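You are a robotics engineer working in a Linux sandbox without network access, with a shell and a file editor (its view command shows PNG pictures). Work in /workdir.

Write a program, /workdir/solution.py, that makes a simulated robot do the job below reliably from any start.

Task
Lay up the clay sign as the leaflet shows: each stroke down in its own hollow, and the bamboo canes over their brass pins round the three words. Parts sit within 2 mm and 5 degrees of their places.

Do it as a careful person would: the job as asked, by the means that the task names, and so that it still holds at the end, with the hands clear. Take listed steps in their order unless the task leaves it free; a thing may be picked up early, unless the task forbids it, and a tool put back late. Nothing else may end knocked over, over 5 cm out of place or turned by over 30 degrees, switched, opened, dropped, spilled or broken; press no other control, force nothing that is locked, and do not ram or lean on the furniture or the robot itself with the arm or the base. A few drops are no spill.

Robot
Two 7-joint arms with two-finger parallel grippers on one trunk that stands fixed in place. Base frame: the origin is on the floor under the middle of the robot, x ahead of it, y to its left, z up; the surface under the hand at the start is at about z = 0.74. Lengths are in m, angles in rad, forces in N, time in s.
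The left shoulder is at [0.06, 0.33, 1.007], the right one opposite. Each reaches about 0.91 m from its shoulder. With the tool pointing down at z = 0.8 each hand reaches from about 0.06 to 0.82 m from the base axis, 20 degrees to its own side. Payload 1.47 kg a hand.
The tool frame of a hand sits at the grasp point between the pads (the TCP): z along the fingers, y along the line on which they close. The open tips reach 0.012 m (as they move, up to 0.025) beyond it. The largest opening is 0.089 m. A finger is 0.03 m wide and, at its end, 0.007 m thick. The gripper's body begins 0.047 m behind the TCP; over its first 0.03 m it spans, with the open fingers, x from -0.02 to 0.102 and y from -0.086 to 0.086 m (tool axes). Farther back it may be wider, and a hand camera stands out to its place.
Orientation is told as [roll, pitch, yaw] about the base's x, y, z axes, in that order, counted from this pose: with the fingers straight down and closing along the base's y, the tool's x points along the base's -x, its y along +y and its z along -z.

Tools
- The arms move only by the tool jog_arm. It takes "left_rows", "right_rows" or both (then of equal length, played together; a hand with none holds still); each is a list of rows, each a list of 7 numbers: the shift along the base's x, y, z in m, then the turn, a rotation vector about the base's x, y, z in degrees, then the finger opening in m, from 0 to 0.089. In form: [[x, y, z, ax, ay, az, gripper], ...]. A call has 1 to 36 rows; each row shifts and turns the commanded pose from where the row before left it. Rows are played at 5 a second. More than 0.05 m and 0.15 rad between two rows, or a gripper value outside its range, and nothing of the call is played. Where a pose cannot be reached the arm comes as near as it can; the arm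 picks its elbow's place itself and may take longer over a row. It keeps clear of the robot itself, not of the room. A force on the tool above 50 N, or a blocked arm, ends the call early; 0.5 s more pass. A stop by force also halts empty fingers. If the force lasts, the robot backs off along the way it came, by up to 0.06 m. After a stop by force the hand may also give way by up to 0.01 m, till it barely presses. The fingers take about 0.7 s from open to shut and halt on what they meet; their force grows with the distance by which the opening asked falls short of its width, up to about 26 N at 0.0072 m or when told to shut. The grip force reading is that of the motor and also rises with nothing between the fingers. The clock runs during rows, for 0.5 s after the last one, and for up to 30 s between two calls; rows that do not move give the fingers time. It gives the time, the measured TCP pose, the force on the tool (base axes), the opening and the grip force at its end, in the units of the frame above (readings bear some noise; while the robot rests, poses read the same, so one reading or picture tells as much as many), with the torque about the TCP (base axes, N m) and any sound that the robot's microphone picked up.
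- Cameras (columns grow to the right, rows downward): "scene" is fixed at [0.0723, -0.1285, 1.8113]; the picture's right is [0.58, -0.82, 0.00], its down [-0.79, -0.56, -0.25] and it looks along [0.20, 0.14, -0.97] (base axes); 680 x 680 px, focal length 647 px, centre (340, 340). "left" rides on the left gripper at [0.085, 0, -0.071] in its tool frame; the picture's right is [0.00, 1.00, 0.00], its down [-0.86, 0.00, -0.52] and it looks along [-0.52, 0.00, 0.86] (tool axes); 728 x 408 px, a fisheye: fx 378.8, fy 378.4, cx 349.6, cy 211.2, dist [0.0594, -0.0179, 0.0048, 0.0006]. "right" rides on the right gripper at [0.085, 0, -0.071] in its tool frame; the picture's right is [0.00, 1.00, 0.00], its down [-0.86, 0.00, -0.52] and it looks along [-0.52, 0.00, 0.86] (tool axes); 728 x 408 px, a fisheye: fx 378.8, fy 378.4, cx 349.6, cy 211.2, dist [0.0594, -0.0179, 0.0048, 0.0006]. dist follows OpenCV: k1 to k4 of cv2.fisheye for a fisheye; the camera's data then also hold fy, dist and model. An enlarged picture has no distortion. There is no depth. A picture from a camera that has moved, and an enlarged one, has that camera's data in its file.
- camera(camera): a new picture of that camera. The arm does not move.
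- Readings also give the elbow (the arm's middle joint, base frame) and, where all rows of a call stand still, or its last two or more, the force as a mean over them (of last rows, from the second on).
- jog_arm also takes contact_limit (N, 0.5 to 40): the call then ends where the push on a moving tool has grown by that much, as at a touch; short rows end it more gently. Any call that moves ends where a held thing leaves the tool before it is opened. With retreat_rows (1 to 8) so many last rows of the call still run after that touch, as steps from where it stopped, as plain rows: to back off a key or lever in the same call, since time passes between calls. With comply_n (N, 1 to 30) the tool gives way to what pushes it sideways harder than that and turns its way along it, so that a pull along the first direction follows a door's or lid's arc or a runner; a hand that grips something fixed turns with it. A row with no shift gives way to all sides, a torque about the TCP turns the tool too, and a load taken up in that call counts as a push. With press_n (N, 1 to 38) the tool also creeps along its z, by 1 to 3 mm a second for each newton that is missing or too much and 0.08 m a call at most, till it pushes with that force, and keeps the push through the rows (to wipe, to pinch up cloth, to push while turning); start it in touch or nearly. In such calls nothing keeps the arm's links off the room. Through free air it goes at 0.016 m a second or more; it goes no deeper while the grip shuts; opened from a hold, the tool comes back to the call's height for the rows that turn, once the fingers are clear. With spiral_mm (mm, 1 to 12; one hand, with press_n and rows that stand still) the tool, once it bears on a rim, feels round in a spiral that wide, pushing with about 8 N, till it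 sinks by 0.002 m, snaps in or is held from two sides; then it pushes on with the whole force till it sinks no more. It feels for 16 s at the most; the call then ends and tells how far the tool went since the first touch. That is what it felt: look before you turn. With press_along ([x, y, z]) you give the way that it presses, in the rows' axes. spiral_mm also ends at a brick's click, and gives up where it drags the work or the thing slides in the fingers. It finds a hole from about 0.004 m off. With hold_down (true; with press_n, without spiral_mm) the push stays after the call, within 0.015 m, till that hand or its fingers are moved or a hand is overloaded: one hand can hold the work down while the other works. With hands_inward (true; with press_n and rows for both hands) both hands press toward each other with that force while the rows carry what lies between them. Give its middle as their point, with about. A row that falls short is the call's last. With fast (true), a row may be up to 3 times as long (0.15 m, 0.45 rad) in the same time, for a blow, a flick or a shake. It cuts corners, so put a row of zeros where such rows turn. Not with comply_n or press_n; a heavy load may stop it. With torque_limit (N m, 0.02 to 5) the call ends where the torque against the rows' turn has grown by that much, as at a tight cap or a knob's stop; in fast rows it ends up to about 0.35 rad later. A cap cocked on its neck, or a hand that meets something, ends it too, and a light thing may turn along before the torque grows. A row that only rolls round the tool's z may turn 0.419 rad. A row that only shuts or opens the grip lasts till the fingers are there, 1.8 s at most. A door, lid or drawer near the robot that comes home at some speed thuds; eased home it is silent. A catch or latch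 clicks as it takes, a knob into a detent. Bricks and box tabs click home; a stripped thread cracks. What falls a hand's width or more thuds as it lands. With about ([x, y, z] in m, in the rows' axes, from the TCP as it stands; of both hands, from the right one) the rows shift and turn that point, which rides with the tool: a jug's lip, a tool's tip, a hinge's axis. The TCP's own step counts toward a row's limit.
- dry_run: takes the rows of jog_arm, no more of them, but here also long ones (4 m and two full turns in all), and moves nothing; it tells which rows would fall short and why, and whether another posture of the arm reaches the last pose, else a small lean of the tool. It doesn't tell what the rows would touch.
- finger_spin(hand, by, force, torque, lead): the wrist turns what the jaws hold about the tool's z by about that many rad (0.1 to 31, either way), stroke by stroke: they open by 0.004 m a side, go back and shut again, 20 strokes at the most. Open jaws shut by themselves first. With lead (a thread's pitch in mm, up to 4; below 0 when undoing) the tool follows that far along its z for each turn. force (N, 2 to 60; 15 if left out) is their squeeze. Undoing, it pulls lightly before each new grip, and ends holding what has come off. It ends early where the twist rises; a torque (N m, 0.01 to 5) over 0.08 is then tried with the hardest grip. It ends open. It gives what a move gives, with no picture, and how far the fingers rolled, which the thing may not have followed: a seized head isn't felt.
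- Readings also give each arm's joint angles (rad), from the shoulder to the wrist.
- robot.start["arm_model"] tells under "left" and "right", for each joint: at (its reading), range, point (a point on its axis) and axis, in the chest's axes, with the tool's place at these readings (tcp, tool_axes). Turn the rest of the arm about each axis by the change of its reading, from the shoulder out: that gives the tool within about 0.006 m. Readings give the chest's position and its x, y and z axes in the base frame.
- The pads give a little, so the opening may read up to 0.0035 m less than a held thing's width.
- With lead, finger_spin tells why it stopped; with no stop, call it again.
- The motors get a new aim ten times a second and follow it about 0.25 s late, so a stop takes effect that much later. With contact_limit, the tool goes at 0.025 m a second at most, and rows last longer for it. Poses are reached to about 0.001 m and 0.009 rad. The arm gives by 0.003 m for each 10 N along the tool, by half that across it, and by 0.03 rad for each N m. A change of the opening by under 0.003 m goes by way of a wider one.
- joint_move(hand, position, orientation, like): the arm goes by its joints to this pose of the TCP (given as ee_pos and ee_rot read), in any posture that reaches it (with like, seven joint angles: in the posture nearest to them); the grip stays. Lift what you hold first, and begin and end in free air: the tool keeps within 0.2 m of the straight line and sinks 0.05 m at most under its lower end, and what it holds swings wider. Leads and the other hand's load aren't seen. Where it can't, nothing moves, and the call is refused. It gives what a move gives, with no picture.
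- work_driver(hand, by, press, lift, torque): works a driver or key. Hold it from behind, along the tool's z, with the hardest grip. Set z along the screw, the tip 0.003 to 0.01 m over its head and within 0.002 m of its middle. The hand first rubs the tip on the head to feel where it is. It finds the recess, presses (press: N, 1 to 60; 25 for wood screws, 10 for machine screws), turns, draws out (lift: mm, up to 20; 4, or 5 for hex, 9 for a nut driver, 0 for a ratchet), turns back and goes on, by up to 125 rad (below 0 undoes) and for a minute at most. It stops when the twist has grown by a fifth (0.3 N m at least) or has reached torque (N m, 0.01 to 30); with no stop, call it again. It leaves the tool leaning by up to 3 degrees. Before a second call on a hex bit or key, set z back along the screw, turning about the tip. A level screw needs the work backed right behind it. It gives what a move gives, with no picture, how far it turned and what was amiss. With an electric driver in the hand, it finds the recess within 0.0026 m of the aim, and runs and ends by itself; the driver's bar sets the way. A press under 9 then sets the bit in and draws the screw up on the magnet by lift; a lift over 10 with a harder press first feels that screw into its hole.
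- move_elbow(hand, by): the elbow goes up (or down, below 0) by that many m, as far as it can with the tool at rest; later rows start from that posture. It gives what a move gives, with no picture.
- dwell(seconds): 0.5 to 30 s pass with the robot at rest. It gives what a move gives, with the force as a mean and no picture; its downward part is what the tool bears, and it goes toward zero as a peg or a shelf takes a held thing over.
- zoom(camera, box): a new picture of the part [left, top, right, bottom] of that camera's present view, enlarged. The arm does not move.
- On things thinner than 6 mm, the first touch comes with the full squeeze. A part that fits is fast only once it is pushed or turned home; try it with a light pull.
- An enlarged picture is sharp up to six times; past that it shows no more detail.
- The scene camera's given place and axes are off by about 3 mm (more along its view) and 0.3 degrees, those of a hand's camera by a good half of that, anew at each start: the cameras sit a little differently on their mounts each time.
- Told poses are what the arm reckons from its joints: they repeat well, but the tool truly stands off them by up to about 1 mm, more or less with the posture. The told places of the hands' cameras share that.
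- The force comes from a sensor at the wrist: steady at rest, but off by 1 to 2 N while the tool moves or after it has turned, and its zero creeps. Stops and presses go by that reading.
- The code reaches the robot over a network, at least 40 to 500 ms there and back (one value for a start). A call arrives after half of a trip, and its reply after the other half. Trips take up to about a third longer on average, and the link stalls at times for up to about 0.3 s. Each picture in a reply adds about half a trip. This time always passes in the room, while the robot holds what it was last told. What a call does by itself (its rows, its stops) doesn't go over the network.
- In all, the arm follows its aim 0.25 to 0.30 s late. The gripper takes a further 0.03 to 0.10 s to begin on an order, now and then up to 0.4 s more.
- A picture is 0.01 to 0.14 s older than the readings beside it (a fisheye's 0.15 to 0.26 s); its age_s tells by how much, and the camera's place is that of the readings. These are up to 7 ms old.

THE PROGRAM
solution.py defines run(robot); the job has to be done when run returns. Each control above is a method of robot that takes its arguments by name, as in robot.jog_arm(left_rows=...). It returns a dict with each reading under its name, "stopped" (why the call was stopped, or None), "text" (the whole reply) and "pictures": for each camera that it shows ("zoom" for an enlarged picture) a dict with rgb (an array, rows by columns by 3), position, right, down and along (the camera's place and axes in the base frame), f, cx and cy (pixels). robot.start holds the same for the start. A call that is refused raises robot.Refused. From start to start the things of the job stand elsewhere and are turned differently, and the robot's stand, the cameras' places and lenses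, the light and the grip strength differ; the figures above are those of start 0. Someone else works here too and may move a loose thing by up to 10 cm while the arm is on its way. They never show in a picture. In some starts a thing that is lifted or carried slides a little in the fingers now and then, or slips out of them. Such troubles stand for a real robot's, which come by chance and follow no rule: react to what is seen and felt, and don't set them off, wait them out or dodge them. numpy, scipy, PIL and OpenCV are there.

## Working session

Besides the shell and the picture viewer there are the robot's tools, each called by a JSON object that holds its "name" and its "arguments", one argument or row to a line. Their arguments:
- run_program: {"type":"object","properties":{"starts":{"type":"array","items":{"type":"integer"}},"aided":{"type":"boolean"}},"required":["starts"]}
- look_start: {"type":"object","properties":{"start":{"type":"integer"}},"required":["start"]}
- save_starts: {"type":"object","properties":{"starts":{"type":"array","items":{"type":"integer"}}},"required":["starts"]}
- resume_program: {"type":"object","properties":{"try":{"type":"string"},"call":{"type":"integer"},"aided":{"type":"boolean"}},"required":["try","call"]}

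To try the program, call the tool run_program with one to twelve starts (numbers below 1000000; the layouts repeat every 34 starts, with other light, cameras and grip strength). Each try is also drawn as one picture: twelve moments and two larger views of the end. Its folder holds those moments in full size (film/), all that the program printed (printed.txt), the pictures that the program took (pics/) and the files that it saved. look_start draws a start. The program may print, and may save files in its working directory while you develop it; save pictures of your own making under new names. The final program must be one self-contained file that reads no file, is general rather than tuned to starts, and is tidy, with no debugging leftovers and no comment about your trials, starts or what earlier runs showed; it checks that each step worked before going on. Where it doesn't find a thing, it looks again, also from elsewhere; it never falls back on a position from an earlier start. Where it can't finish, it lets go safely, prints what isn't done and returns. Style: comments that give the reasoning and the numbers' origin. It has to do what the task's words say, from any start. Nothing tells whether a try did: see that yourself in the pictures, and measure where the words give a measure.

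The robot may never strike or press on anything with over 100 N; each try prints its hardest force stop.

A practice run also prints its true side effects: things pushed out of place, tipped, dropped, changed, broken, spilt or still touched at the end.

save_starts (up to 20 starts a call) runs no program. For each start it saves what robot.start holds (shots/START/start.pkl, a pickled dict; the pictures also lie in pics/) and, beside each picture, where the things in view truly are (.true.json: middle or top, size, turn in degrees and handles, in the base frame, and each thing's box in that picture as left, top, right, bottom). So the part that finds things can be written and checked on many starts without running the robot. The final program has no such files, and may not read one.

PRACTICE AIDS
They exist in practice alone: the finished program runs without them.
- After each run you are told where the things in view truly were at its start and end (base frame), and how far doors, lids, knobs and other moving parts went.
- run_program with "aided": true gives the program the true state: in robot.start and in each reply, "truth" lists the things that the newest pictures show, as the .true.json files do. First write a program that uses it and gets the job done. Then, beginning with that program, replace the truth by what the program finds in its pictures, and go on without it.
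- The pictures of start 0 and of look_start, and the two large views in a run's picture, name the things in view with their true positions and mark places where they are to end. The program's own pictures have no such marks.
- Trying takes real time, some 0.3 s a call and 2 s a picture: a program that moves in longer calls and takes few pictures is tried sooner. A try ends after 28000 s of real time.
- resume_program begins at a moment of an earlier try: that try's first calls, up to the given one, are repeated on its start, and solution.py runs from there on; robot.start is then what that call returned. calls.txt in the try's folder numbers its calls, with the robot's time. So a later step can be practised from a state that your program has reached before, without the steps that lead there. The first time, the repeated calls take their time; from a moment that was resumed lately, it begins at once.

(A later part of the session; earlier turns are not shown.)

```bash
cd /workdir/w && cat src/h_job.py
```

```text
# ---------------------------------------------------------------------------
# The job
# ---------------------------------------------------------------------------

LOOKOUT = 0.38  # height of the TCP over the table for wide views; it clears the leaflet
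QUARTERS = np.arange(4) * np.pi / 2
TRIES = 10      # for each part; a detour or a second look counts as one


class Job:
    def __init__(self, robot):
        readings = dict(robot.start)
        self.arms = [Arm(robot, side, readings) for side in ("left", "right")]
        self.bench = Bench()
        self.goal = self.bench.goals[0]  # the one being worked at

    def other(self, arm):
        return self.arms[arm is self.arms[0]]

    # Getting about

    def travel(self, arm, target, alone=True):
        """Goes to a pose in free air; `alone` means with the other arm out of the way."""
        if alone:
            self.park(self.other(arm))
            if arm.twist > 1.2 and not arm.load:
                self.park(arm)
        arm.move(*plan_way(self.bench, arm, target))
        arm.lift_elbow()

    def park(self, arm):
        """Raises a hand before and outside its shoulder, with its camera ahead or aside."""
        place = arm.shoulder + (0.26, 0.1 * arm.outward, -0.02)
        if length(arm.tool[:3, 3] - place) > 0.01:
            spin = np.clip(arm.spin(arm.tool), 0.5 * np.pi, 1.5 * np.pi)
            self.travel(arm, arm.unspun(pose(place) @ DOWNWARD) @ turn(spin * Z), alone=False)
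            if arm.twist > 0.7:
                arm.straighten()

    def look_out(self, point, headings, height=LOOKOUT):
        """Brings the handiest camera over a point, facing one of the headings: (arm, view)."""
        options = []
        for arm, heading, back in product(self.arms, headings, np.arange(0, 0.5, 0.02)):
            # The camera is 85 mm behind the TCP and sees best 19 degrees ahead of itself.
            ahead = (height + 0.07) * np.tan(19 * DEG) - 0.085
            tool = pose((*point[:2], TABLE + height)) @ turn(heading * Z) @ pose(-ahead * X)
            tool = pose(back * unit((0.4, 0, TABLE + height) - tool[:3, 3])) @ tool @ DOWNWARD
            if not self.other(arm).load and feasible(self.bench, arm, arm.width, tool):
                options.append((20 * back + arm.effort(arm.tool, tool)
                                - 3 * arm.outward * tool[1, 3], (arm, tool)))
        if not options:
            raise Hitch("no camera can get there")
        arm, tool = min(options, key=lambda option: option[0])[1]
        if not arm.load:
            arm.opening = 10 * MM  # nearly shut, the fingers hide least
        self.travel(arm, tool)
        view = arm.picture()
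        keep("wide", None, [view])  # DEV
        return arm, view

    def aside(self, arm, tool, toward=-X):
        """A pose some 80 mm from `tool` for a second angle of view, or else `tool` itself."""
        other = self.other(arm)
        hand = carry(other.tool, hand_points(other.width))
        side = np.copysign(MM, tool[:3, 1] @ toward)
        for x, y in ((-30, 80), (30, 80), (-30, -80), (30, -80), (-60, 0), (60, 0)):
            stop = tool @ pose((x * MM, y * side, 0))
            stop = raised(stop, max(tool[2, 3] - stop[2, 3], 0))
            if (feasible(self.bench, arm, arm.opening, stop, (stop + 2 * tool) / 3)
                    and hand_clearance(stop, arm.opening, hand) > 15 * MM):
                return stop
        return tool

    # Finding things

    def find_sign(self):
        """Looks for the sign where it last was, then all over the bench."""
        places = [] if self.bench.sign is None else [self.bench.sign[:2, 3]]
        for place in places + list(product((0.55, 0.35, 0.7), (0.1, -0.25, 0.4))):
            if self.bench.locate_sign(self.look_out(place, [0, np.pi])[1]):
                return
        raise Hitch("the sign is not to be found")

    def search(self, shapes, near=None):
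        """Looks about till none of these shapes is missing: near a point, then everywhere."""
        x, y, _ = self.bench.sign[:3, 3]
        lookouts = [] if near is None else [(near, QUARTERS)]
        # Before and on either side of the sign; then farther out, and from other sides.
        lookouts += [((x - 0.18, y), [np.pi])]
        lookouts += [((x + ahead, y + side * aside), [side * heading * DEG])
                     for ahead, aside, heading in ((0, 0.34, -90), (0, 0.15, 180), (-0.15, 0.4, 90),
                                                   (0.2, 0.36, 0), (-0.25, 0.15, -90),
                                                   (0.05, 0.48, 90))
                     for side in (1, -1)]
        for point, headings in lookouts:
            arm, view = self.look_out(point, headings)
            if not self.bench.follow_sign(view):
                self.bench.locate_sign(view)
            self.bench.notice(arm, view)
            log("lacks", [s.name for s in shapes if self.bench.lacks(s)][:4], picture_number())  # DEV
            if not any(map(self.bench.lacks, shapes)):
                return

    def inspect(self, arm, part, tool, giver=None):
        """Measures a part from beside `tool` and then from `tool`; tells whether it is there.

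        The second view is last so that little time passes before the grip.
        """
        bench = self.bench
        screens = bench.screens(part) + (giver.screens() if giver else [])
        if giver:
            arm.move(self.aside(arm, tool))
        else:
            self.travel(arm, self.aside(arm, tool, bench.outward(part)))
        views = [arm.zoom(part.points, 12 * MM).behind(screens)]
        arm.move(tool, rest=3)
        views.append(arm.zoom(part.points, 12 * MM).behind(screens))
        measure = partial(fit_part, part.shape, views=views, slack=0.3 * MM,
                          blur=0.1 * MM if giver else part.shape.blur)
        fit = measure(part.pose, reach=8 * MM, spread=(0.01, 0.1))
        free = first = fit  # DEV
        if not giver:  # unless the pictures clearly deny it, it lies flat, the same side up
            limit = 0.7 * fit.misfit - 0.5
            for frame in (part.pose @ turn(roll * part.shape.chord) for roll in QUARTERS[1:]):
                if Part(part.shape, frame).tilt < 50 * DEG:  # a cane never lies on its back
                    rolled = measure(frame, reach=8 * MM, spread=(0.01, 0.1))
                    fit = rolled if rolled.misfit < min(limit, fit.misfit) else fit
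            free = fit  # DEV
            flat = measure(Part(part.shape, fit.pose).levelled(), reach=1.5 * MM,
                           spread=(0.01, (0, 0, 0.1)))
            fit = flat if flat.misfit < 1.3 * fit.misfit + 1 else fit
        was = part.position  # DEV
        part.pose = fit.pose
        if not giver:
            part.face_up(bench.outward(part))
        log_part(f"inspect {fit.agreement:.2f} {"" if free is first else f"ROLLED {first.misfit:.1f} "}free {free.misfit:.1f}/{Part(part.shape, free.pose).tilt / DEG:.1f} flat {0 if giver else flat.misfit:.1f} by {length(was - part.position) / MM:.0f}", part)  # DEV
        keep("inspect", part, views)  # DEV
        return fit.agreement > 0.65

    # Handling

    def close_on(self, arm, part, grip):
        """Goes in from the standoff and shuts the fingers on a part."""
        tool = part.pose @ grip.tool @ grip.cant
        ease = [backed(tool, left * MM) for left in (2.7, 1.8, 0.9, 0)]  # a touch there is hard
        if (arm.feel(backed(tool, 14 * MM), step=5 * MM) > 3 * MM
                or arm.feel(*ease, step=2 * MM) > 3 * MM):
            raise Hitch("something is in the fingers' way")
        arm.grip(0)
        log(f"closed {arm.width / MM:.1f} of {grip.width / MM:.1f}", show(inverse(tool) @ arm.tool))  # DEV
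        if not -4.5 * MM < arm.width - grip.width < 2.5 * MM:  # the pads give by up to 3.5 mm
            arm.grip(max(arm.width, grip.width) + 2 * FINGER_ROOM)
            raise Hitch("the fingers missed it")
        # The pads centre and square the part, but keep the tool's error in their own plane.
        error = inverse(arm.tool) @ part.pose @ grip.tool
        error = pose(error[:3, 3] * (1, 0, 1)) @ turn(turn_between(pose(), error) * Y)
        arm.load, arm.load_width = Part(part.shape, error @ inverse(grip.tool)), grip.width

    def pick(self, part, goal, failures):
        """Takes a loose part up and returns the arm, if it still holds it.

        A closer look may change the best grip, or show that the part is in its place.
        """
        def plan():
            arm, grip = plan_pick(self.bench, self.arms, part, goal, partial(
                np.random.default_rng(failures).uniform, 0, 0.4 * failures))
            arm.opening = grip.width + 2 * FINGER_ROOM
            return arm, grip, backed(part.pose @ grip.tool @ grip.cant)

        arm, grip, standoff = plan()
        for _ in range(3):
            if not self.inspect(arm, part, standoff):
                raise Hitch("it isn't where it was")
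            if (self.bench.on_sign(part.position)
                    and self.bench.follow_sign(arm.zoom(part.points, 40 * MM))
                    and self.bench.accept(part)):
                log("accepted")  # DEV
                return None
            arm, grip, standoff = plan()
            log("plan", arm.side, f"w{grip.width / MM:.1f} c{grip.cost:.2f} spin{arm.spin(standoff) / DEG:.0f}", show(grip.tool @ grip.cant @ DOWNWARD))  # DEV
            if (length((standoff - arm.tool)[:3, 3]) < 15 * MM
                    and length(turn_between(arm.tool, standoff)) < 8 * DEG):
                break
        else:
            self.travel(arm, standoff)
        self.close_on(arm, part, grip)
        self.bench.loose.remove(part)
        arm.move(raised(arm.tool, STANDOFF + part.shape.droop), step=15 * MM, rest=0)
        if angle(grip.cant[:3, 2], Z) > 7 * DEG:  # friction may have kept it askew in the pads
            self.set_down(arm)
        return arm if arm.load else None

    def held_grip(self, arm):
        if arm.width < arm.load_width - 5 * MM:
            raise Hitch("it slipped out of the fingers")
        return Grip(inverse(arm.load.pose), arm.load_width, 0)

    def let_go(self, arm, room):
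        arm.load = None
        arm.grip(arm.load_width + 2 * room)
        arm.move(backed(arm.tool, 12 * MM), backed(arm.tool), step=12 * MM, rest=0)

    def pass_over(self, giver):
        """Turns a part face up: the other hand takes it from its top. Returns who holds it."""
        taker, shape = self.other(giver), giver.load.shape
        _, grip, frame = plan_passing(self.bench, giver, taker, shape, self.held_grip(giver))
        if grip is None:
            return giver
        meeting = frame @ inverse(giver.load.pose)
        log("meeting", show(frame), show(grip.tool @ DOWNWARD), giver.spin(meeting) / DEG, taker.spin(frame @ grip.tool) / DEG)  # DEV
        giver.move(raised(giver.tool, max(meeting[2, 3] - giver.tool[2, 3], 0)), rest=0)
        self.travel(giver, meeting)
        taker.opening = grip.width + 2 * FINGER_ROOM
        self.travel(taker, backed(frame @ grip.tool, 3 * STANDOFF), alone=False)
        part = Part(shape, giver.tool @ giver.load.pose)
        try:
            if not self.inspect(taker, part, backed(frame @ grip.tool), giver):
                raise Hitch("it has moved in the fingers")
            self.close_on(taker, part, grip)
            self.let_go(giver, FINGER_ROOM)
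        finally:
            empty = taker if giver.load else giver
            empty.move(backed(empty.tool, 2 * STANDOFF), rest=0)
        return taker

    def set_down(self, arm):
        """Puts the held part on a free spot from which it can be taken to its goal."""
        above = pose(carry(self.bench.sign, self.goal.position) + STANDOFF * Z) @ turn(np.pi * Z)
        next_arms = [each for each in self.arms if each.reaches(above @ DOWNWARD)]
        frame = plan_spot(self.bench, arm, next_arms or self.arms)
        if frame is None:
            raise Hitch("there is no room to set it down")
        log("set down at", show(frame))  # DEV
        self.travel(arm, raised(frame @ inverse(arm.load.pose), STANDOFF + arm.load.shape.droop))
        self.lower(arm)

    def lower(self, arm):
        """Lowers the held part till it touches, and lets go."""
        drop = carry(arm.tool, arm.load.points)[:, 2].min() - self.bench.board
        down = raised(arm.tool, -drop)
        if arm.feel(raised(down, 6 * MM), step=5 * MM) < 3 * MM:
            arm.feel(raised(down, -10 * MM), step=1.5 * MM, force=3)
        self.bench.loose.append(Part(arm.load.shape, arm.tool @ arm.load.pose))
        self.let_go(arm, FINGER_ROOM)

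    # Laying a part

    def sight(self, arm):
        """Measures the sign and the held part; tells whether the sign is where it was.

        Both are in one picture, so the errors of the arm and of the camera's
        mount cancel. In the fingers' shadow edges are vague, and one picture
        tells little about distance, so only a clear slide is believed.
        """
        self.held_grip(arm)
        shape, bench = arm.load.shape, self.bench
        view = arm.zoom(carry(arm.tool, [(15 * MM, 0, tip_reach(0))]),
                        np.clip(shape.radius + 30 * MM, 60 * MM, 100 * MM))
        if not bench.follow_sign(view):
            log("no sign", bench.last.agreement, bench.last.count, picture_number()); keep("sight", None, [view])  # DEV
            return False
        held = Part(shape, arm.tool @ arm.load.pose)
        measure = partial(fit_part, shape, views=[view.behind(bench.screens(held))],
                          axes=arm.tool[:3, :3], blur=0.15 * MM)
        still = measure(held.pose, reach=1.5 * MM, spread=((1 * MM, 0.3 * MM, 0), (0, 0, 0.02)))
        loose = (2 * MM, 0.5 * MM, 1 * MM), (0, 0.05, max(1 * MM / shape.radius, 0.02))
        slid = min((measure(pose(ahead * MM * arm.tool[:3, 0]) @ held.pose, reach=3 * MM,
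                            spread=loose)
                    for ahead in (0, 3, -3, 6, -6)), key=lambda fit: fit.misfit)
        fit = slid if slid.misfit < 0.5 * still.misfit - 1 else still
        log(f"sight s{bench.last.agreement:.2f}/{bench.last.count} p{fit.agreement:.2f}/{fit.count} {still.misfit:.1f} {slid.misfit:.1f}{' SLID' if fit is slid else ''} moved", moved(arm, fit.pose), true_slide(arm), picture_number())  # DEV
        keep("sight", Part(shape, fit.pose), [view.behind(bench.screens(held))], prior=held.pose)  # DEV
        if fit.agreement > 0.5:
            arm.load.pose = inverse(arm.tool) @ fit.pose
        return True

    def tap(self, arm, seated):
        """Lowers the tool to where its part would be seated; tells whether that went in."""
        shape = arm.load.shape
        if angle(seated[:3, 2], -Z) > 8 * DEG:
            raise Hitch("it has swivelled in the fingers")
        # Each move ends some 0.4 mm off; the last one makes up for that before the entry.
        arm.move(raised(seated, shape.entry + 12 * MM), raised(seated, shape.entry + 7 * MM),
                 step=8 * MM, rest=1)
        short = arm.feel(raised(seated, shape.entry + 3 * MM), raised(seated, -2 * MM),
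                         step=1.5 * MM, force=6) - 2 * MM
        log(f"tap  short {short / MM:.1f}", show(inverse(seated) @ arm.tool))  # DEV
        if short < shape.entry / 2:
            return True
        # It rests on the rim or pins, or 2 mm into their rounding: that tells how low it hangs.
        lower = short - np.clip(short, shape.entry - 2 * MM, shape.entry + 0.3 * MM)
        arm.load.pose = pose(np.clip(lower, 0, 5 * MM) * Z) @ arm.load.pose
        return False

    def insert(self, arm, home):
        """Gets the held part into its hollow or onto its pins; False if the sign has moved.

        Play and rounded edges take up 1.5 mm. After a miss the aim makes up for the arm's
        last error; then the place is sought round about, without rubbing, which would drag the sign.
        """
        gripped, error = arm.load.pose, np.zeros(3)
        for count, offset in enumerate([0 * X] * 3 + [X, -X, Y, -Y]):
            if not self.sight(arm):
                return False
            if count == 2:  # in case the pictures mislead
                arm.load.pose = gripped
            hover = arm.tool
            aim = self.bench.sign @ home @ inverse(arm.load.pose) @ pose(1.5 * MM * offset - error)
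            if self.tap(arm, aim):
                return True
            error = 0.7 * (inverse(aim) @ arm.tool)[:3, 3] * (1, 1, 0)
            arm.move(raised(arm.tool, hover[2, 3] - arm.tool[2, 3]), step=10 * MM)
        raise Hitch("it doesn't go in")

    def in_place(self, view, goal):
        """Whether a view shows a part down in its place.

        The view is oblique, so a part that rides on a rim or pin seems far off.
        """
        there = Part(goal.shape, self.bench.sign @ goal.pose)
        view = view.behind(self.bench.screens(there))
        fit = fit_part(goal.shape, there.pose, [view], 3 * MM,
                       spread=((3 * MM, 3 * MM, 0), (0, 0, 3 * MM / goal.shape.radius)))
        gap = level_gap(there.pose, fit.pose, goal.shape.marks)
        if gap > 1.3 * MM or fit.agreement < 0.7 or view.focal[0] > 500: log(f"in place? {goal.shape.name} p{fit.agreement:.2f}/{fit.count} gap {gap / MM:.1f}", picture_number())  # DEV
        keep("seated", Part(goal.shape, fit.pose), [view], prior=there.pose)  # DEV
        return fit.agreement > 0.5 and gap < goal.shape.leeway

    def lay(self, arm, goal):
        """Takes the held part to its place if this grip allows; tells whether it did."""
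        bench = self.bench
        for _ in range(3):
            held = Part(goal.shape, arm.tool @ arm.load.pose)
            home = plan_laying(bench, arm, held, goal, self.held_grip(arm))[1]
            if home is None:
                return False
            seated = bench.sign @ home @ inverse(arm.load.pose)
            self.travel(arm, raised(seated, 30 * MM + goal.shape.droop))
            if self.insert(arm, home):
                break
            arm.move(raised(arm.tool), rest=0)
            self.find_sign()
        else:
            raise Hitch("the sign can't be made out under it")
        self.let_go(arm, RELEASE)
        arm.move(self.aside(arm, arm.tool))
        view = arm.zoom(carry(bench.sign, goal.points), 30 * MM)
        if not (bench.follow_sign(view) and self.in_place(view, goal)):
            bench.doubt(goal)
            raise Hitch("it doesn't seem to lie right")
        bench.laid.append(goal)
        return True

    # The whole

    def attempt(self, goal, failures):
        """One go at bringing a part nearer to its goal."""
        bench = self.bench
        there = carry(bench.sign, goal.position)
        parts = [part for part in bench.loose if part.shape is goal.shape]
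        part = min(parts, key=lambda part: length(part.position - there))
        log("=====", goal.shape.name, f"try {failures}")  # DEV
        try:
            arm = self.pick(part, goal, failures)
        finally:
            if part in bench.loose:
                bench.loose.remove(part)
        if arm and not part.upright:
            arm = self.pass_over(arm)
        if arm and not self.lay(arm, goal):
            self.set_down(arm)

    def free_hands(self):
        """Backs the hands off and sets down what they hold."""
        for arm in self.arms:
            if arm.load and arm.width < arm.load_width - 5 * MM:
                arm.load = None
                arm.grip(arm.load_width)
            low = self.bench.board + STANDOFF + 0.03 - arm.tool[2, 3]
            if low > 0:
                arm.play(arm.rows([backed(arm.tool, low)], 15 * MM))
        for arm in self.arms:
            if arm.load:
                self.set_down(arm)

    def bring(self, goal):
        """Tries to get one part into its place."""
        self.goal, failures, lost_at = goal, 0, None
        for _ in range(TRIES):
            try:
                self.free_hands()
                if self.bench.lacks(goal.shape):
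                    self.search([goal.shape], near=lost_at)
                if not any(part.shape is goal.shape for part in self.bench.loose):
                    return
                self.attempt(goal, failures)
            except Hitch as hitch:
                print(f"{goal.shape.name}: {hitch}; looking again")
                lost_at = min((arm.tool[:3, 3] for arm in self.arms), key=lambda place: place[2])
                failures += 1
            if goal in self.bench.laid:
                return

    def check(self):
        """Looks at the whole sign once more; what isn't in its place is no longer laid."""
        bench = self.bench
        arm, view = self.look_out(bench.sign[:3, 3], [0, np.pi], height=0.22)
        if not (bench.follow_sign(view) or bench.locate_sign(view)):
            raise Hitch("the sign can't be made out")
        view = arm.zoom(carry(bench.sign, at_height(rectangle(SIGN_HALF), 0)), 5 * MM)
        bench.follow_sign(view)
        for goal in bench.laid:
            if not self.in_place(view, goal):
                bench.doubt(goal)

    def work(self):
        for arm in self.arms:
            view = arm.picture()
            arm.wood = wood_colour(Chart(view, np.array([0.5, 0, TABLE]), 0.4, 4 * MM))
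            arm.calibrate()
            arm.straighten()
        self.find_sign()
        self.bench.measure_leaflet(self.look_out(self.bench.sign[:3, 3] + 0.05 * X, [0])[1])
        self.search(SHAPES)
        for _ in range(3):
            for goal in self.bench.goals:
                if SKIP(goal): continue  # DEV
                if goal not in self.bench.laid:
                    self.bring(goal)
            if not self.bench.laid: break  # DEV
            self.free_hands()
            self.check()
            if all(goal in self.bench.laid or SKIP(goal) for goal in self.bench.goals): break  # DEV
            if len(self.bench.laid) == len(self.bench.goals):
                break

    def withdraw(self):
        """Leaves nothing in the hands, and the hands clear of the bench."""
        with suppress(Hitch):
            self.free_hands()
        for arm in self.arms:
            if arm.load:
                with suppress(Hitch):
                    self.lower(arm)
            with suppress(Hitch):
                self.park(arm)


def run(robot):
    job = Job(robot)
    begin(robot, job)  # DEV
    try:
        job.work()
    except Hitch as hitch:
        print(f"Stopped: {hitch}")
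    except Enough: pass  # DEV
    finally:
        job.withdraw()
        finish()  # DEV
    missing = [goal.shape.name for goal in job.bench.goals if goal not in job.bench.laid]
    missing = [goal.shape.name for goal in job.bench.goals if goal not in job.bench.laid and not SKIP(goal)]  # DEV
    print("Not in place: " + ", ".join(missing) if missing else "The sign is laid up.")
```

```bash
cd /workdir/w && cat src/a_geom.py src/b_model.py
```

```text
from collections import namedtuple
from contextlib import suppress
from copy import copy
from functools import lru_cache, partial
from itertools import product

import cv2
import numpy as np
from scipy.ndimage import gaussian_filter1d
from scipy.spatial import ConvexHull, KDTree
from scipy.spatial.transform import Rotation

MM = 0.001
DEG = np.pi / 180
X, Y, Z = np.eye(3)


# ---------------------------------------------------------------------------
# Poses (4 x 4 matrices) and convex solids
# ---------------------------------------------------------------------------

def pose(position=(0, 0, 0), axes=np.eye(3)):
    result = np.eye(4)
    result[:3, :3], result[:3, 3] = axes, position
    return result


def turn(vector, about=(0, 0, 0)):
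    """The motion that turns by a rotation vector about a point."""
    axes = Rotation.from_rotvec(vector).as_matrix()
    return pose(about - axes @ about, axes)


def inverse(frame):
    return pose(-frame[:3, :3].T @ frame[:3, 3], frame[:3, :3].T)


def carry(frame, points):
    """Points given in a frame, told in that frame's parent."""
    return np.asarray(points) @ frame[:3, :3].T + frame[:3, 3]


def turn_between(first, second):
    """The rotation vector, in the parent's axes, from one frame to another."""
    return Rotation.from_matrix(second[:3, :3] @ first[:3, :3].T).as_rotvec()


def level_gap(first, second, points):
    """How far apart, at the most and heights aside, two frames put the same points."""
    return length((carry(first, points) - carry(second, points))[:, :2]).max()


def aligning(first, second):
    """The rotation vector of the least turn that takes one direction to another."""
    axis = np.cross(first, second)
    return angle(first, second) * (unit(axis) if axis.any() else X)


def length(vectors):
    return np.linalg.norm(vectors, axis=-1)


def unit(vectors):
    return vectors / np.maximum(length(vectors), 1e-12)[..., None]


def angle(first, second):
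    return np.arccos(np.clip(unit(first) @ unit(second), -1, 1))


def at_height(points, z):
    return np.c_[points, np.full(len(points), z)]


def corners(low, high):
    return np.array([(x, y, z) for x in (low[0], high[0]) for y in (low[1], high[1])
                     for z in (low[2], high[2])], float)


def edge_normals(polygon):
    """Outward normals of an anticlockwise polygon; edge i starts at corner i."""
    return unit(np.roll(polygon, -1, 0) - polygon)[:, ::-1] * (1, -1)


def inset(polygon, by):
    after = edge_normals(polygon)
    before = np.roll(after, 1, 0)
    return polygon - by * (before + after) / (1 + (before * after).sum(1))[:, None]


def along_outline(polygon, spacing, margin=0.0):
    """Points on a polygon's edges, `margin` clear of its corners, and their normals."""
    points, normals = [], []
    for start, end, normal in zip(polygon, np.roll(polygon, -1, 0), edge_normals(polygon)):
        span = length(end - start)
        steps = np.linspace(margin, span - margin, int(span / spacing) + 2)
        points += [start + step * unit(end - start) for step in steps]
        normals += [normal] * len(steps)
    return np.array(points), np.array(normals)


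class Convex:
    """A convex solid that can tell its outline and what it hides from an eye."""

    def __init__(self, points):
        hull = ConvexHull(points)
        self.points = points[hull.vertices]
        self.faces = hull.equations
        self.planes = np.unique(self.faces.round(7), axis=0)
        face, corner = np.nonzero(hull.neighbors > np.arange(len(hull.neighbors))[:, None])
        self.sides = np.c_[face, hull.neighbors[face, corner]]
        self.edges = points[np.c_[hull.simplices[face, corner - 1],
                                  hull.simplices[face, corner - 2]]]

    def outline(self, eye, spacing):
        """Points on the outline, and the outward normals of the sight planes through them."""
        facing = self.faces[:, :3] @ eye + self.faces[:, 3] > 0
        edges = self.edges[facing[self.sides[:, 0]] != facing[self.sides[:, 1]]]
        start, step = edges[:, 0], edges[:, 1] - edges[:, 0]
        normals = np.cross(unit(start - eye), step)
        spans = length(normals)
        normals *= np.sign(((start - self.points.mean(0)) * normals).sum(1))[:, None]
        ends = np.cumsum(spans)
        marks = np.arange(spacing / 2, ends[-1], spacing)
        index = np.searchsorted(ends, marks)
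        share = 1 - (ends[index] - marks) / spans[index]
        return start[index] + share[:, None] * step[index], unit(normals[index])

    def clearance(self, points):
        """How far the nearest point is outside at the least; below zero, how deep inside."""
        return (points @ self.planes[:, :3].T + self.planes[:, 3]).max(1).min(initial=1.0)

    def entry(self, eye, points):
        """Where each sight line enters the solid: 0 at the eye, 1 at its point, inf never."""
        slope = (points - eye) @ self.planes[:, :3].T
        slope[slope == 0] = 1e-15
        crossing = -(self.planes[:, :3] @ eye + self.planes[:, 3]) / slope
        enter = np.where(slope < 0, crossing, 0).max(1)
        return np.where(enter < np.where(slope > 0, crossing, np.inf).min(1), enter, np.inf)


# ---------------------------------------------------------------------------
# The kit. Its sizes were measured in enlarged hand-camera pictures, scaled by
# the arm's own travel. The sign's frame has its origin in the middle, on the
# floor of the hollows, with x along the words and y up the characters.
# ---------------------------------------------------------------------------

SIGN_HALF = np.array([203, 77]) * MM
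SIGN_BASE = 8 * MM     # thickness of the dark plate under the tiles
TILE_HALF = 56 * MM
TILE_PITCH = 126 * MM
TILE_TOP = 5 * MM      # also the depth of the hollows
PIN_TOP = 11.5 * MM
HOLE_RADIUS = 2 * MM   # for pins of radius 1.5 mm
PART_HEIGHT = 14 * MM
STROKE_PLAY = 0.7 * MM  # between a stroke and its hollow, on each side
STROKE_CORNER, STROKE_EDGE = 2.1 * MM, 1.5 * MM  # radii of upright and of level edges
CANE_RADIUS = 6 * MM   # a cane is 12 mm wide, flat below and half round above
COLOURS = ("green", "blue", "red", "bamboo")

# Corners of each hollow in mm from its tile's middle: anticlockwise, down one
# flank and back up the other. The order within a word leaves the fingers room.
HOLLOWS = {
    "angled green": [(-38.65, 13.65), (-39.16, -37.25), (24.68, -36.72), (24.67, -25.44),
                     (-26.86, -24.95), (-27.35, 13.67)],
    "long green": [(-6.13, 41.65), (-6.13, -21.71), (6.18, -21.75), (6.16, 41.65)],
    "short green": [(28.89, 13.55), (28.87, -37.69), (41.17, -37.69), (41.2, 13.48)],
    "angled blue": [(-41.41, 9.92), (-24.67, 9.6), (-28.96, -3.99), (-43.61, -22.28),
                    (-39.29, -26.66), (-19.02, -10.04), (-7.15, 22.57), (-41.8, 20.17)],
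    "hooked blue": [(-4.51, 43.64), (-5.05, -28.87), (-14.5, -28.47), (-16.64, -35.3),
                    (7.24, -45.54), (6.71, 43.64)],
    "curved blue": [(9.79, 0.49), (19.97, -17.94), (39.55, -32.75), (47.68, -19.88),
                    (28.31, -10.03), (15.68, 4.56)],
    "short blue": [(16.97, 9.01), (40.35, 25.11), (30.76, 35.79), (12.26, 14.22)],
    "long red": [(-7.49, 43.77), (-8.04, 8.3), (-18.44, -14.46), (-41.31, -36.03),
                 (-37.53, -40.77), (-9.52, -21.65), (4.07, 5.47), (5.64, 43.4)],
    "curved red": [(5.76, -7.46), (16.02, -27.12), (37.47, -42.79), (45.52, -29.83),
                   (23.94, -18.9), (11.65, -3.64)],
    "short red": [(20.33, 2.25), (46.84, 27.76), (35.96, 37.0), (14.99, 6.83)],
    "drop red": [(-37.86, 17.9), (-33.82, -0.64), (-19.68, 5.53), (-30.6, 21.11)],
}


def rectangle(half, middle=(0, 0)):
    return np.array([(-1, -1), (1, -1), (1, 1), (-1, 1)]) * half + middle


def prism(plan, low, high):
    return Convex(np.vstack([at_height(plan, low), at_height(plan, high)]))


def hollow_outline(name):
    tile = COLOURS.index(name.split()[-1]) - 1
    return np.array(HOLLOWS[name]) * MM + (tile * TILE_PITCH, 0)


def sign_rims():
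    """Points on the upper edges of the tiles, normals that point off the white, and tangents."""
    tiles = [rectangle(TILE_HALF, (tile * TILE_PITCH, 0)) for tile in (-1, 0, 1)]
    found = [along_outline(outline, 4 * MM, margin=2 * MM)
             for outline in tiles + [hollow_outline(name)[::-1] for name in HOLLOWS]]
    points, normals = (np.vstack(part) for part in zip(*found))
    return at_height(points, TILE_TOP), at_height(normals, 0), np.cross(Z, at_height(normals, 0))


class Shape:
    """A solid made of convex pieces; its shells are coarser and 1.5 mm larger."""

    def __init__(self, name, colour, pieces, plans):
        self.name, self.colour = name, colour
        self.pieces = [Convex(piece) for piece in pieces]
        self.shells = [prism(plan, -8 * MM, 8 * MM) for plan in plans]
        self.points = np.vstack([piece.points for piece in self.pieces])
        self.radius = length(self.points).max()
        self.droop = self.radius * 5 * DEG  # allowed for in case it swivels in the fingers
        self.leeway = 1.8 * MM + self.radius * 0.2 * DEG  # the task's 2 mm; lenses err in angle
        self.spacing = np.clip(length(np.ptp(self.points, axis=0)) / 60, 0.4 * MM, 1.2 * MM)

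    def outline(self, eye):
        found = []
        for piece in self.pieces:
            points, normals = piece.outline(eye, self.spacing)
            for other in self.pieces:
                if other is not piece:
                    free = np.isinf(other.entry(eye, points + 0.1 * MM * normals))
                    points, normals = points[free], normals[free]
            found.append((points, normals))
        return [np.vstack(part) for part in zip(*found)]

    def apart(self, first, second):
        """The distance and the angle between two poses, look-alike turns apart."""
        return (length(first[:3, 3] - second[:3, 3]),
                min(length(turn_between(first @ twin, second)) for twin in self.twins))


class Stroke(Shape):
    """A clay stroke. Its frame is at its centre of mass and, in place, parallel to the sign's.

    skin: points on its surface; rests: its directions that can point down when
    it lies; normals: those of the faces that a finger could lie against;
    chord: from end to end; twins: turns that leave it looking the same;
    homes: its place on the sign; entry: height of its foot when it starts to go in;
    marks: the points by which its seat is judged; blur: how vague its edges look.
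    """

    flank = PART_HEIGHT - 2 * STROKE_EDGE  # height of the flat of its sides
    entry = TILE_TOP
    blur = 0.03 * MM
    bare = TILE_TOP + 0.5 * MM  # left free under the fingertips, so that it can go right in

    def __init__(self, name):
        outline = inset(hollow_outline(name), STROKE_PLAY)
        moments = cv2.moments(np.float32(outline / MM))
        middle = np.array([moments["m10"], moments["m01"]]) / moments["m00"] * MM
        core = at_height(inset(outline - middle, STROKE_CORNER), 0)
        round_about = np.array([(np.cos(a), np.sin(a)) for a in np.arange(16) * np.pi / 8])
        bead = np.vstack([
            at_height(round_about * (STROKE_CORNER - STROKE_EDGE * (1 - np.cos(a))),
                      side * (PART_HEIGHT / 2 - STROKE_EDGE * (1 - np.sin(a))))
            for a in np.linspace(0, np.pi / 2, 5) for side in (-1, 1)])
        limbs = [[i, i + 1, -i - 2, -i - 1] for i in range(len(core) // 2 - 1)]
        super().__init__(name + " stroke", name.split()[-1],
                         [(core[limb, None] + bead).reshape(-1, 3) for limb in limbs],
                         [inset(outline - middle, -1.5 * MM)[limb] for limb in limbs])
        rim, _ = along_outline(outline - middle, 1.2 * MM, margin=1.2 * MM)
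        self.skin = np.vstack([at_height(rim, z * MM) for z in np.linspace(-7, 7, 8)])
        spine = (core + core[::-1])[:len(core) // 2] / 2
        self.chord = unit(spine[-1] - spine[0])
        hull = outline[ConvexHull(outline).vertices]
        broad = length(np.roll(hull, -1, 0) - hull) > 0.5 * self.radius
        self.rests = [-Z, Z, *at_height(edge_normals(hull)[broad], 0)]
        self.normals = [Z]
        for normal in at_height(np.vstack([edge_normals(outline), edge_normals(hull)]), 0):
            if abs(np.array(self.normals) @ normal).max() < np.cos(1.5 * DEG):
                self.normals.append(normal)
        self.twins = [pose()]
        if len(limbs) == 1:  # mirror symmetric, and alike above and below
            self.twins.append(turn(np.pi * self.chord))
            if abs(length(core[0] - core[3]) - length(core[1] - core[2])) < 0.5 * MM:
                self.twins += [turn(np.pi * Z) @ twin for twin in self.twins]
        self.homes, self.marks = [pose((*middle, PART_HEIGHT / 2))], self.skin


class Cane(Shape):
    """A bamboo cane along x, with the same attributes as a stroke, and rings and holes."""

    flank = 7.2 * MM
    entry = PIN_TOP
    blur = 0.08 * MM
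    bare = 3.5 * MM  # the pads must reach the flat of its sides; it slides down the last 1.5 mm

    def __init__(self, name, half, hole, rings, homes):
        arc = np.array([(np.cos(a), np.sin(a)) for a in np.linspace(0, np.pi, 25)])
        axis = np.array([0, PART_HEIGHT / 2 - CANE_RADIUS])
        foot = np.array([(-6, -6.2), (-5.2, -7), (5.2, -7), (6, -6.2)]) * MM  # chamfered
        section = np.vstack([CANE_RADIUS * arc + axis, foot])

        def at_stations(points, stations):
            return np.vstack([np.c_[np.full(len(points), x), points] for x in stations])

        super().__init__(name, "bamboo", [at_stations(section, (-half, half))],
                         [rectangle(np.array([half, CANE_RADIUS]) + 1.5 * MM)])
        skin = np.vstack([section[:25:4], foot, np.array([(-6, -1.5), (-6, -4), (6, -1.5), (6, -4),
                                                          (-2, -7), (2, -7)]) * MM])
        self.skin = at_stations(skin, np.linspace(-half, half, int(half / (1.5 * MM))))
        flanks = np.array([(y, z) for y in (-6, 6) for z in (-1, -3, -5)]) * MM
        self.rings = at_stations(np.vstack([section[:25:2], flanks]), rings)
        self.ring_normals = at_stations(np.vstack([arc[::2], unit(flanks * (1, 0))]), 0 * rings)
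        radial = np.tile(at_height(np.vstack([arc[:-1:3], -arc[:-1:3]]), 0), (2, 1))
        self.marks = np.array([-hole * X, hole * X])
        rims = HOLE_RADIUS * radial + np.repeat(self.marks, 16, axis=0)
        rims[:, 2] = axis[1] + np.sqrt(CANE_RADIUS ** 2 - rims[:, 1] ** 2)
        self.holes = rims, -radial, np.cross(Z, radial)
        self.chord, self.normals, self.rests = X, [Y, Z], [-Z, Y, -Y]
        self.twins = [pose(), turn(np.pi * Z)]
        self.homes = [pose((x, y, PART_HEIGHT / 2)) @ turn(yaw * Z) for x, y, yaw in homes]


RIMS = sign_rims()
TILES = prism(rectangle((TILE_PITCH + TILE_HALF, TILE_HALF)), -5 * MM, TILE_TOP + 1 * MM)
STROKES = [Stroke(name) for name in HOLLOWS]
SHORT_CANE = Cane("short cane", 56 * MM, 36 * MM, np.array([-18, 18]) * MM,
                  [(x * TILE_PITCH, 0, np.pi / 2) for x in (-1.5, -0.5, 0.5, 1.5)])
LONG_CANE = Cane("long cane", 196 * MM, 126 * MM, np.arange(-2.5, 3) * 66 * MM,
                 [(0, y * TILE_PITCH, 0) for y in (0.5, -0.5)])
SHAPES = STROKES + [SHORT_CANE, LONG_CANE]  # in the leaflet's order
PINS = np.vstack([carry(home, cane.marks)[:, :2] for cane in SHAPES[-2:] for home in cane.homes])
```

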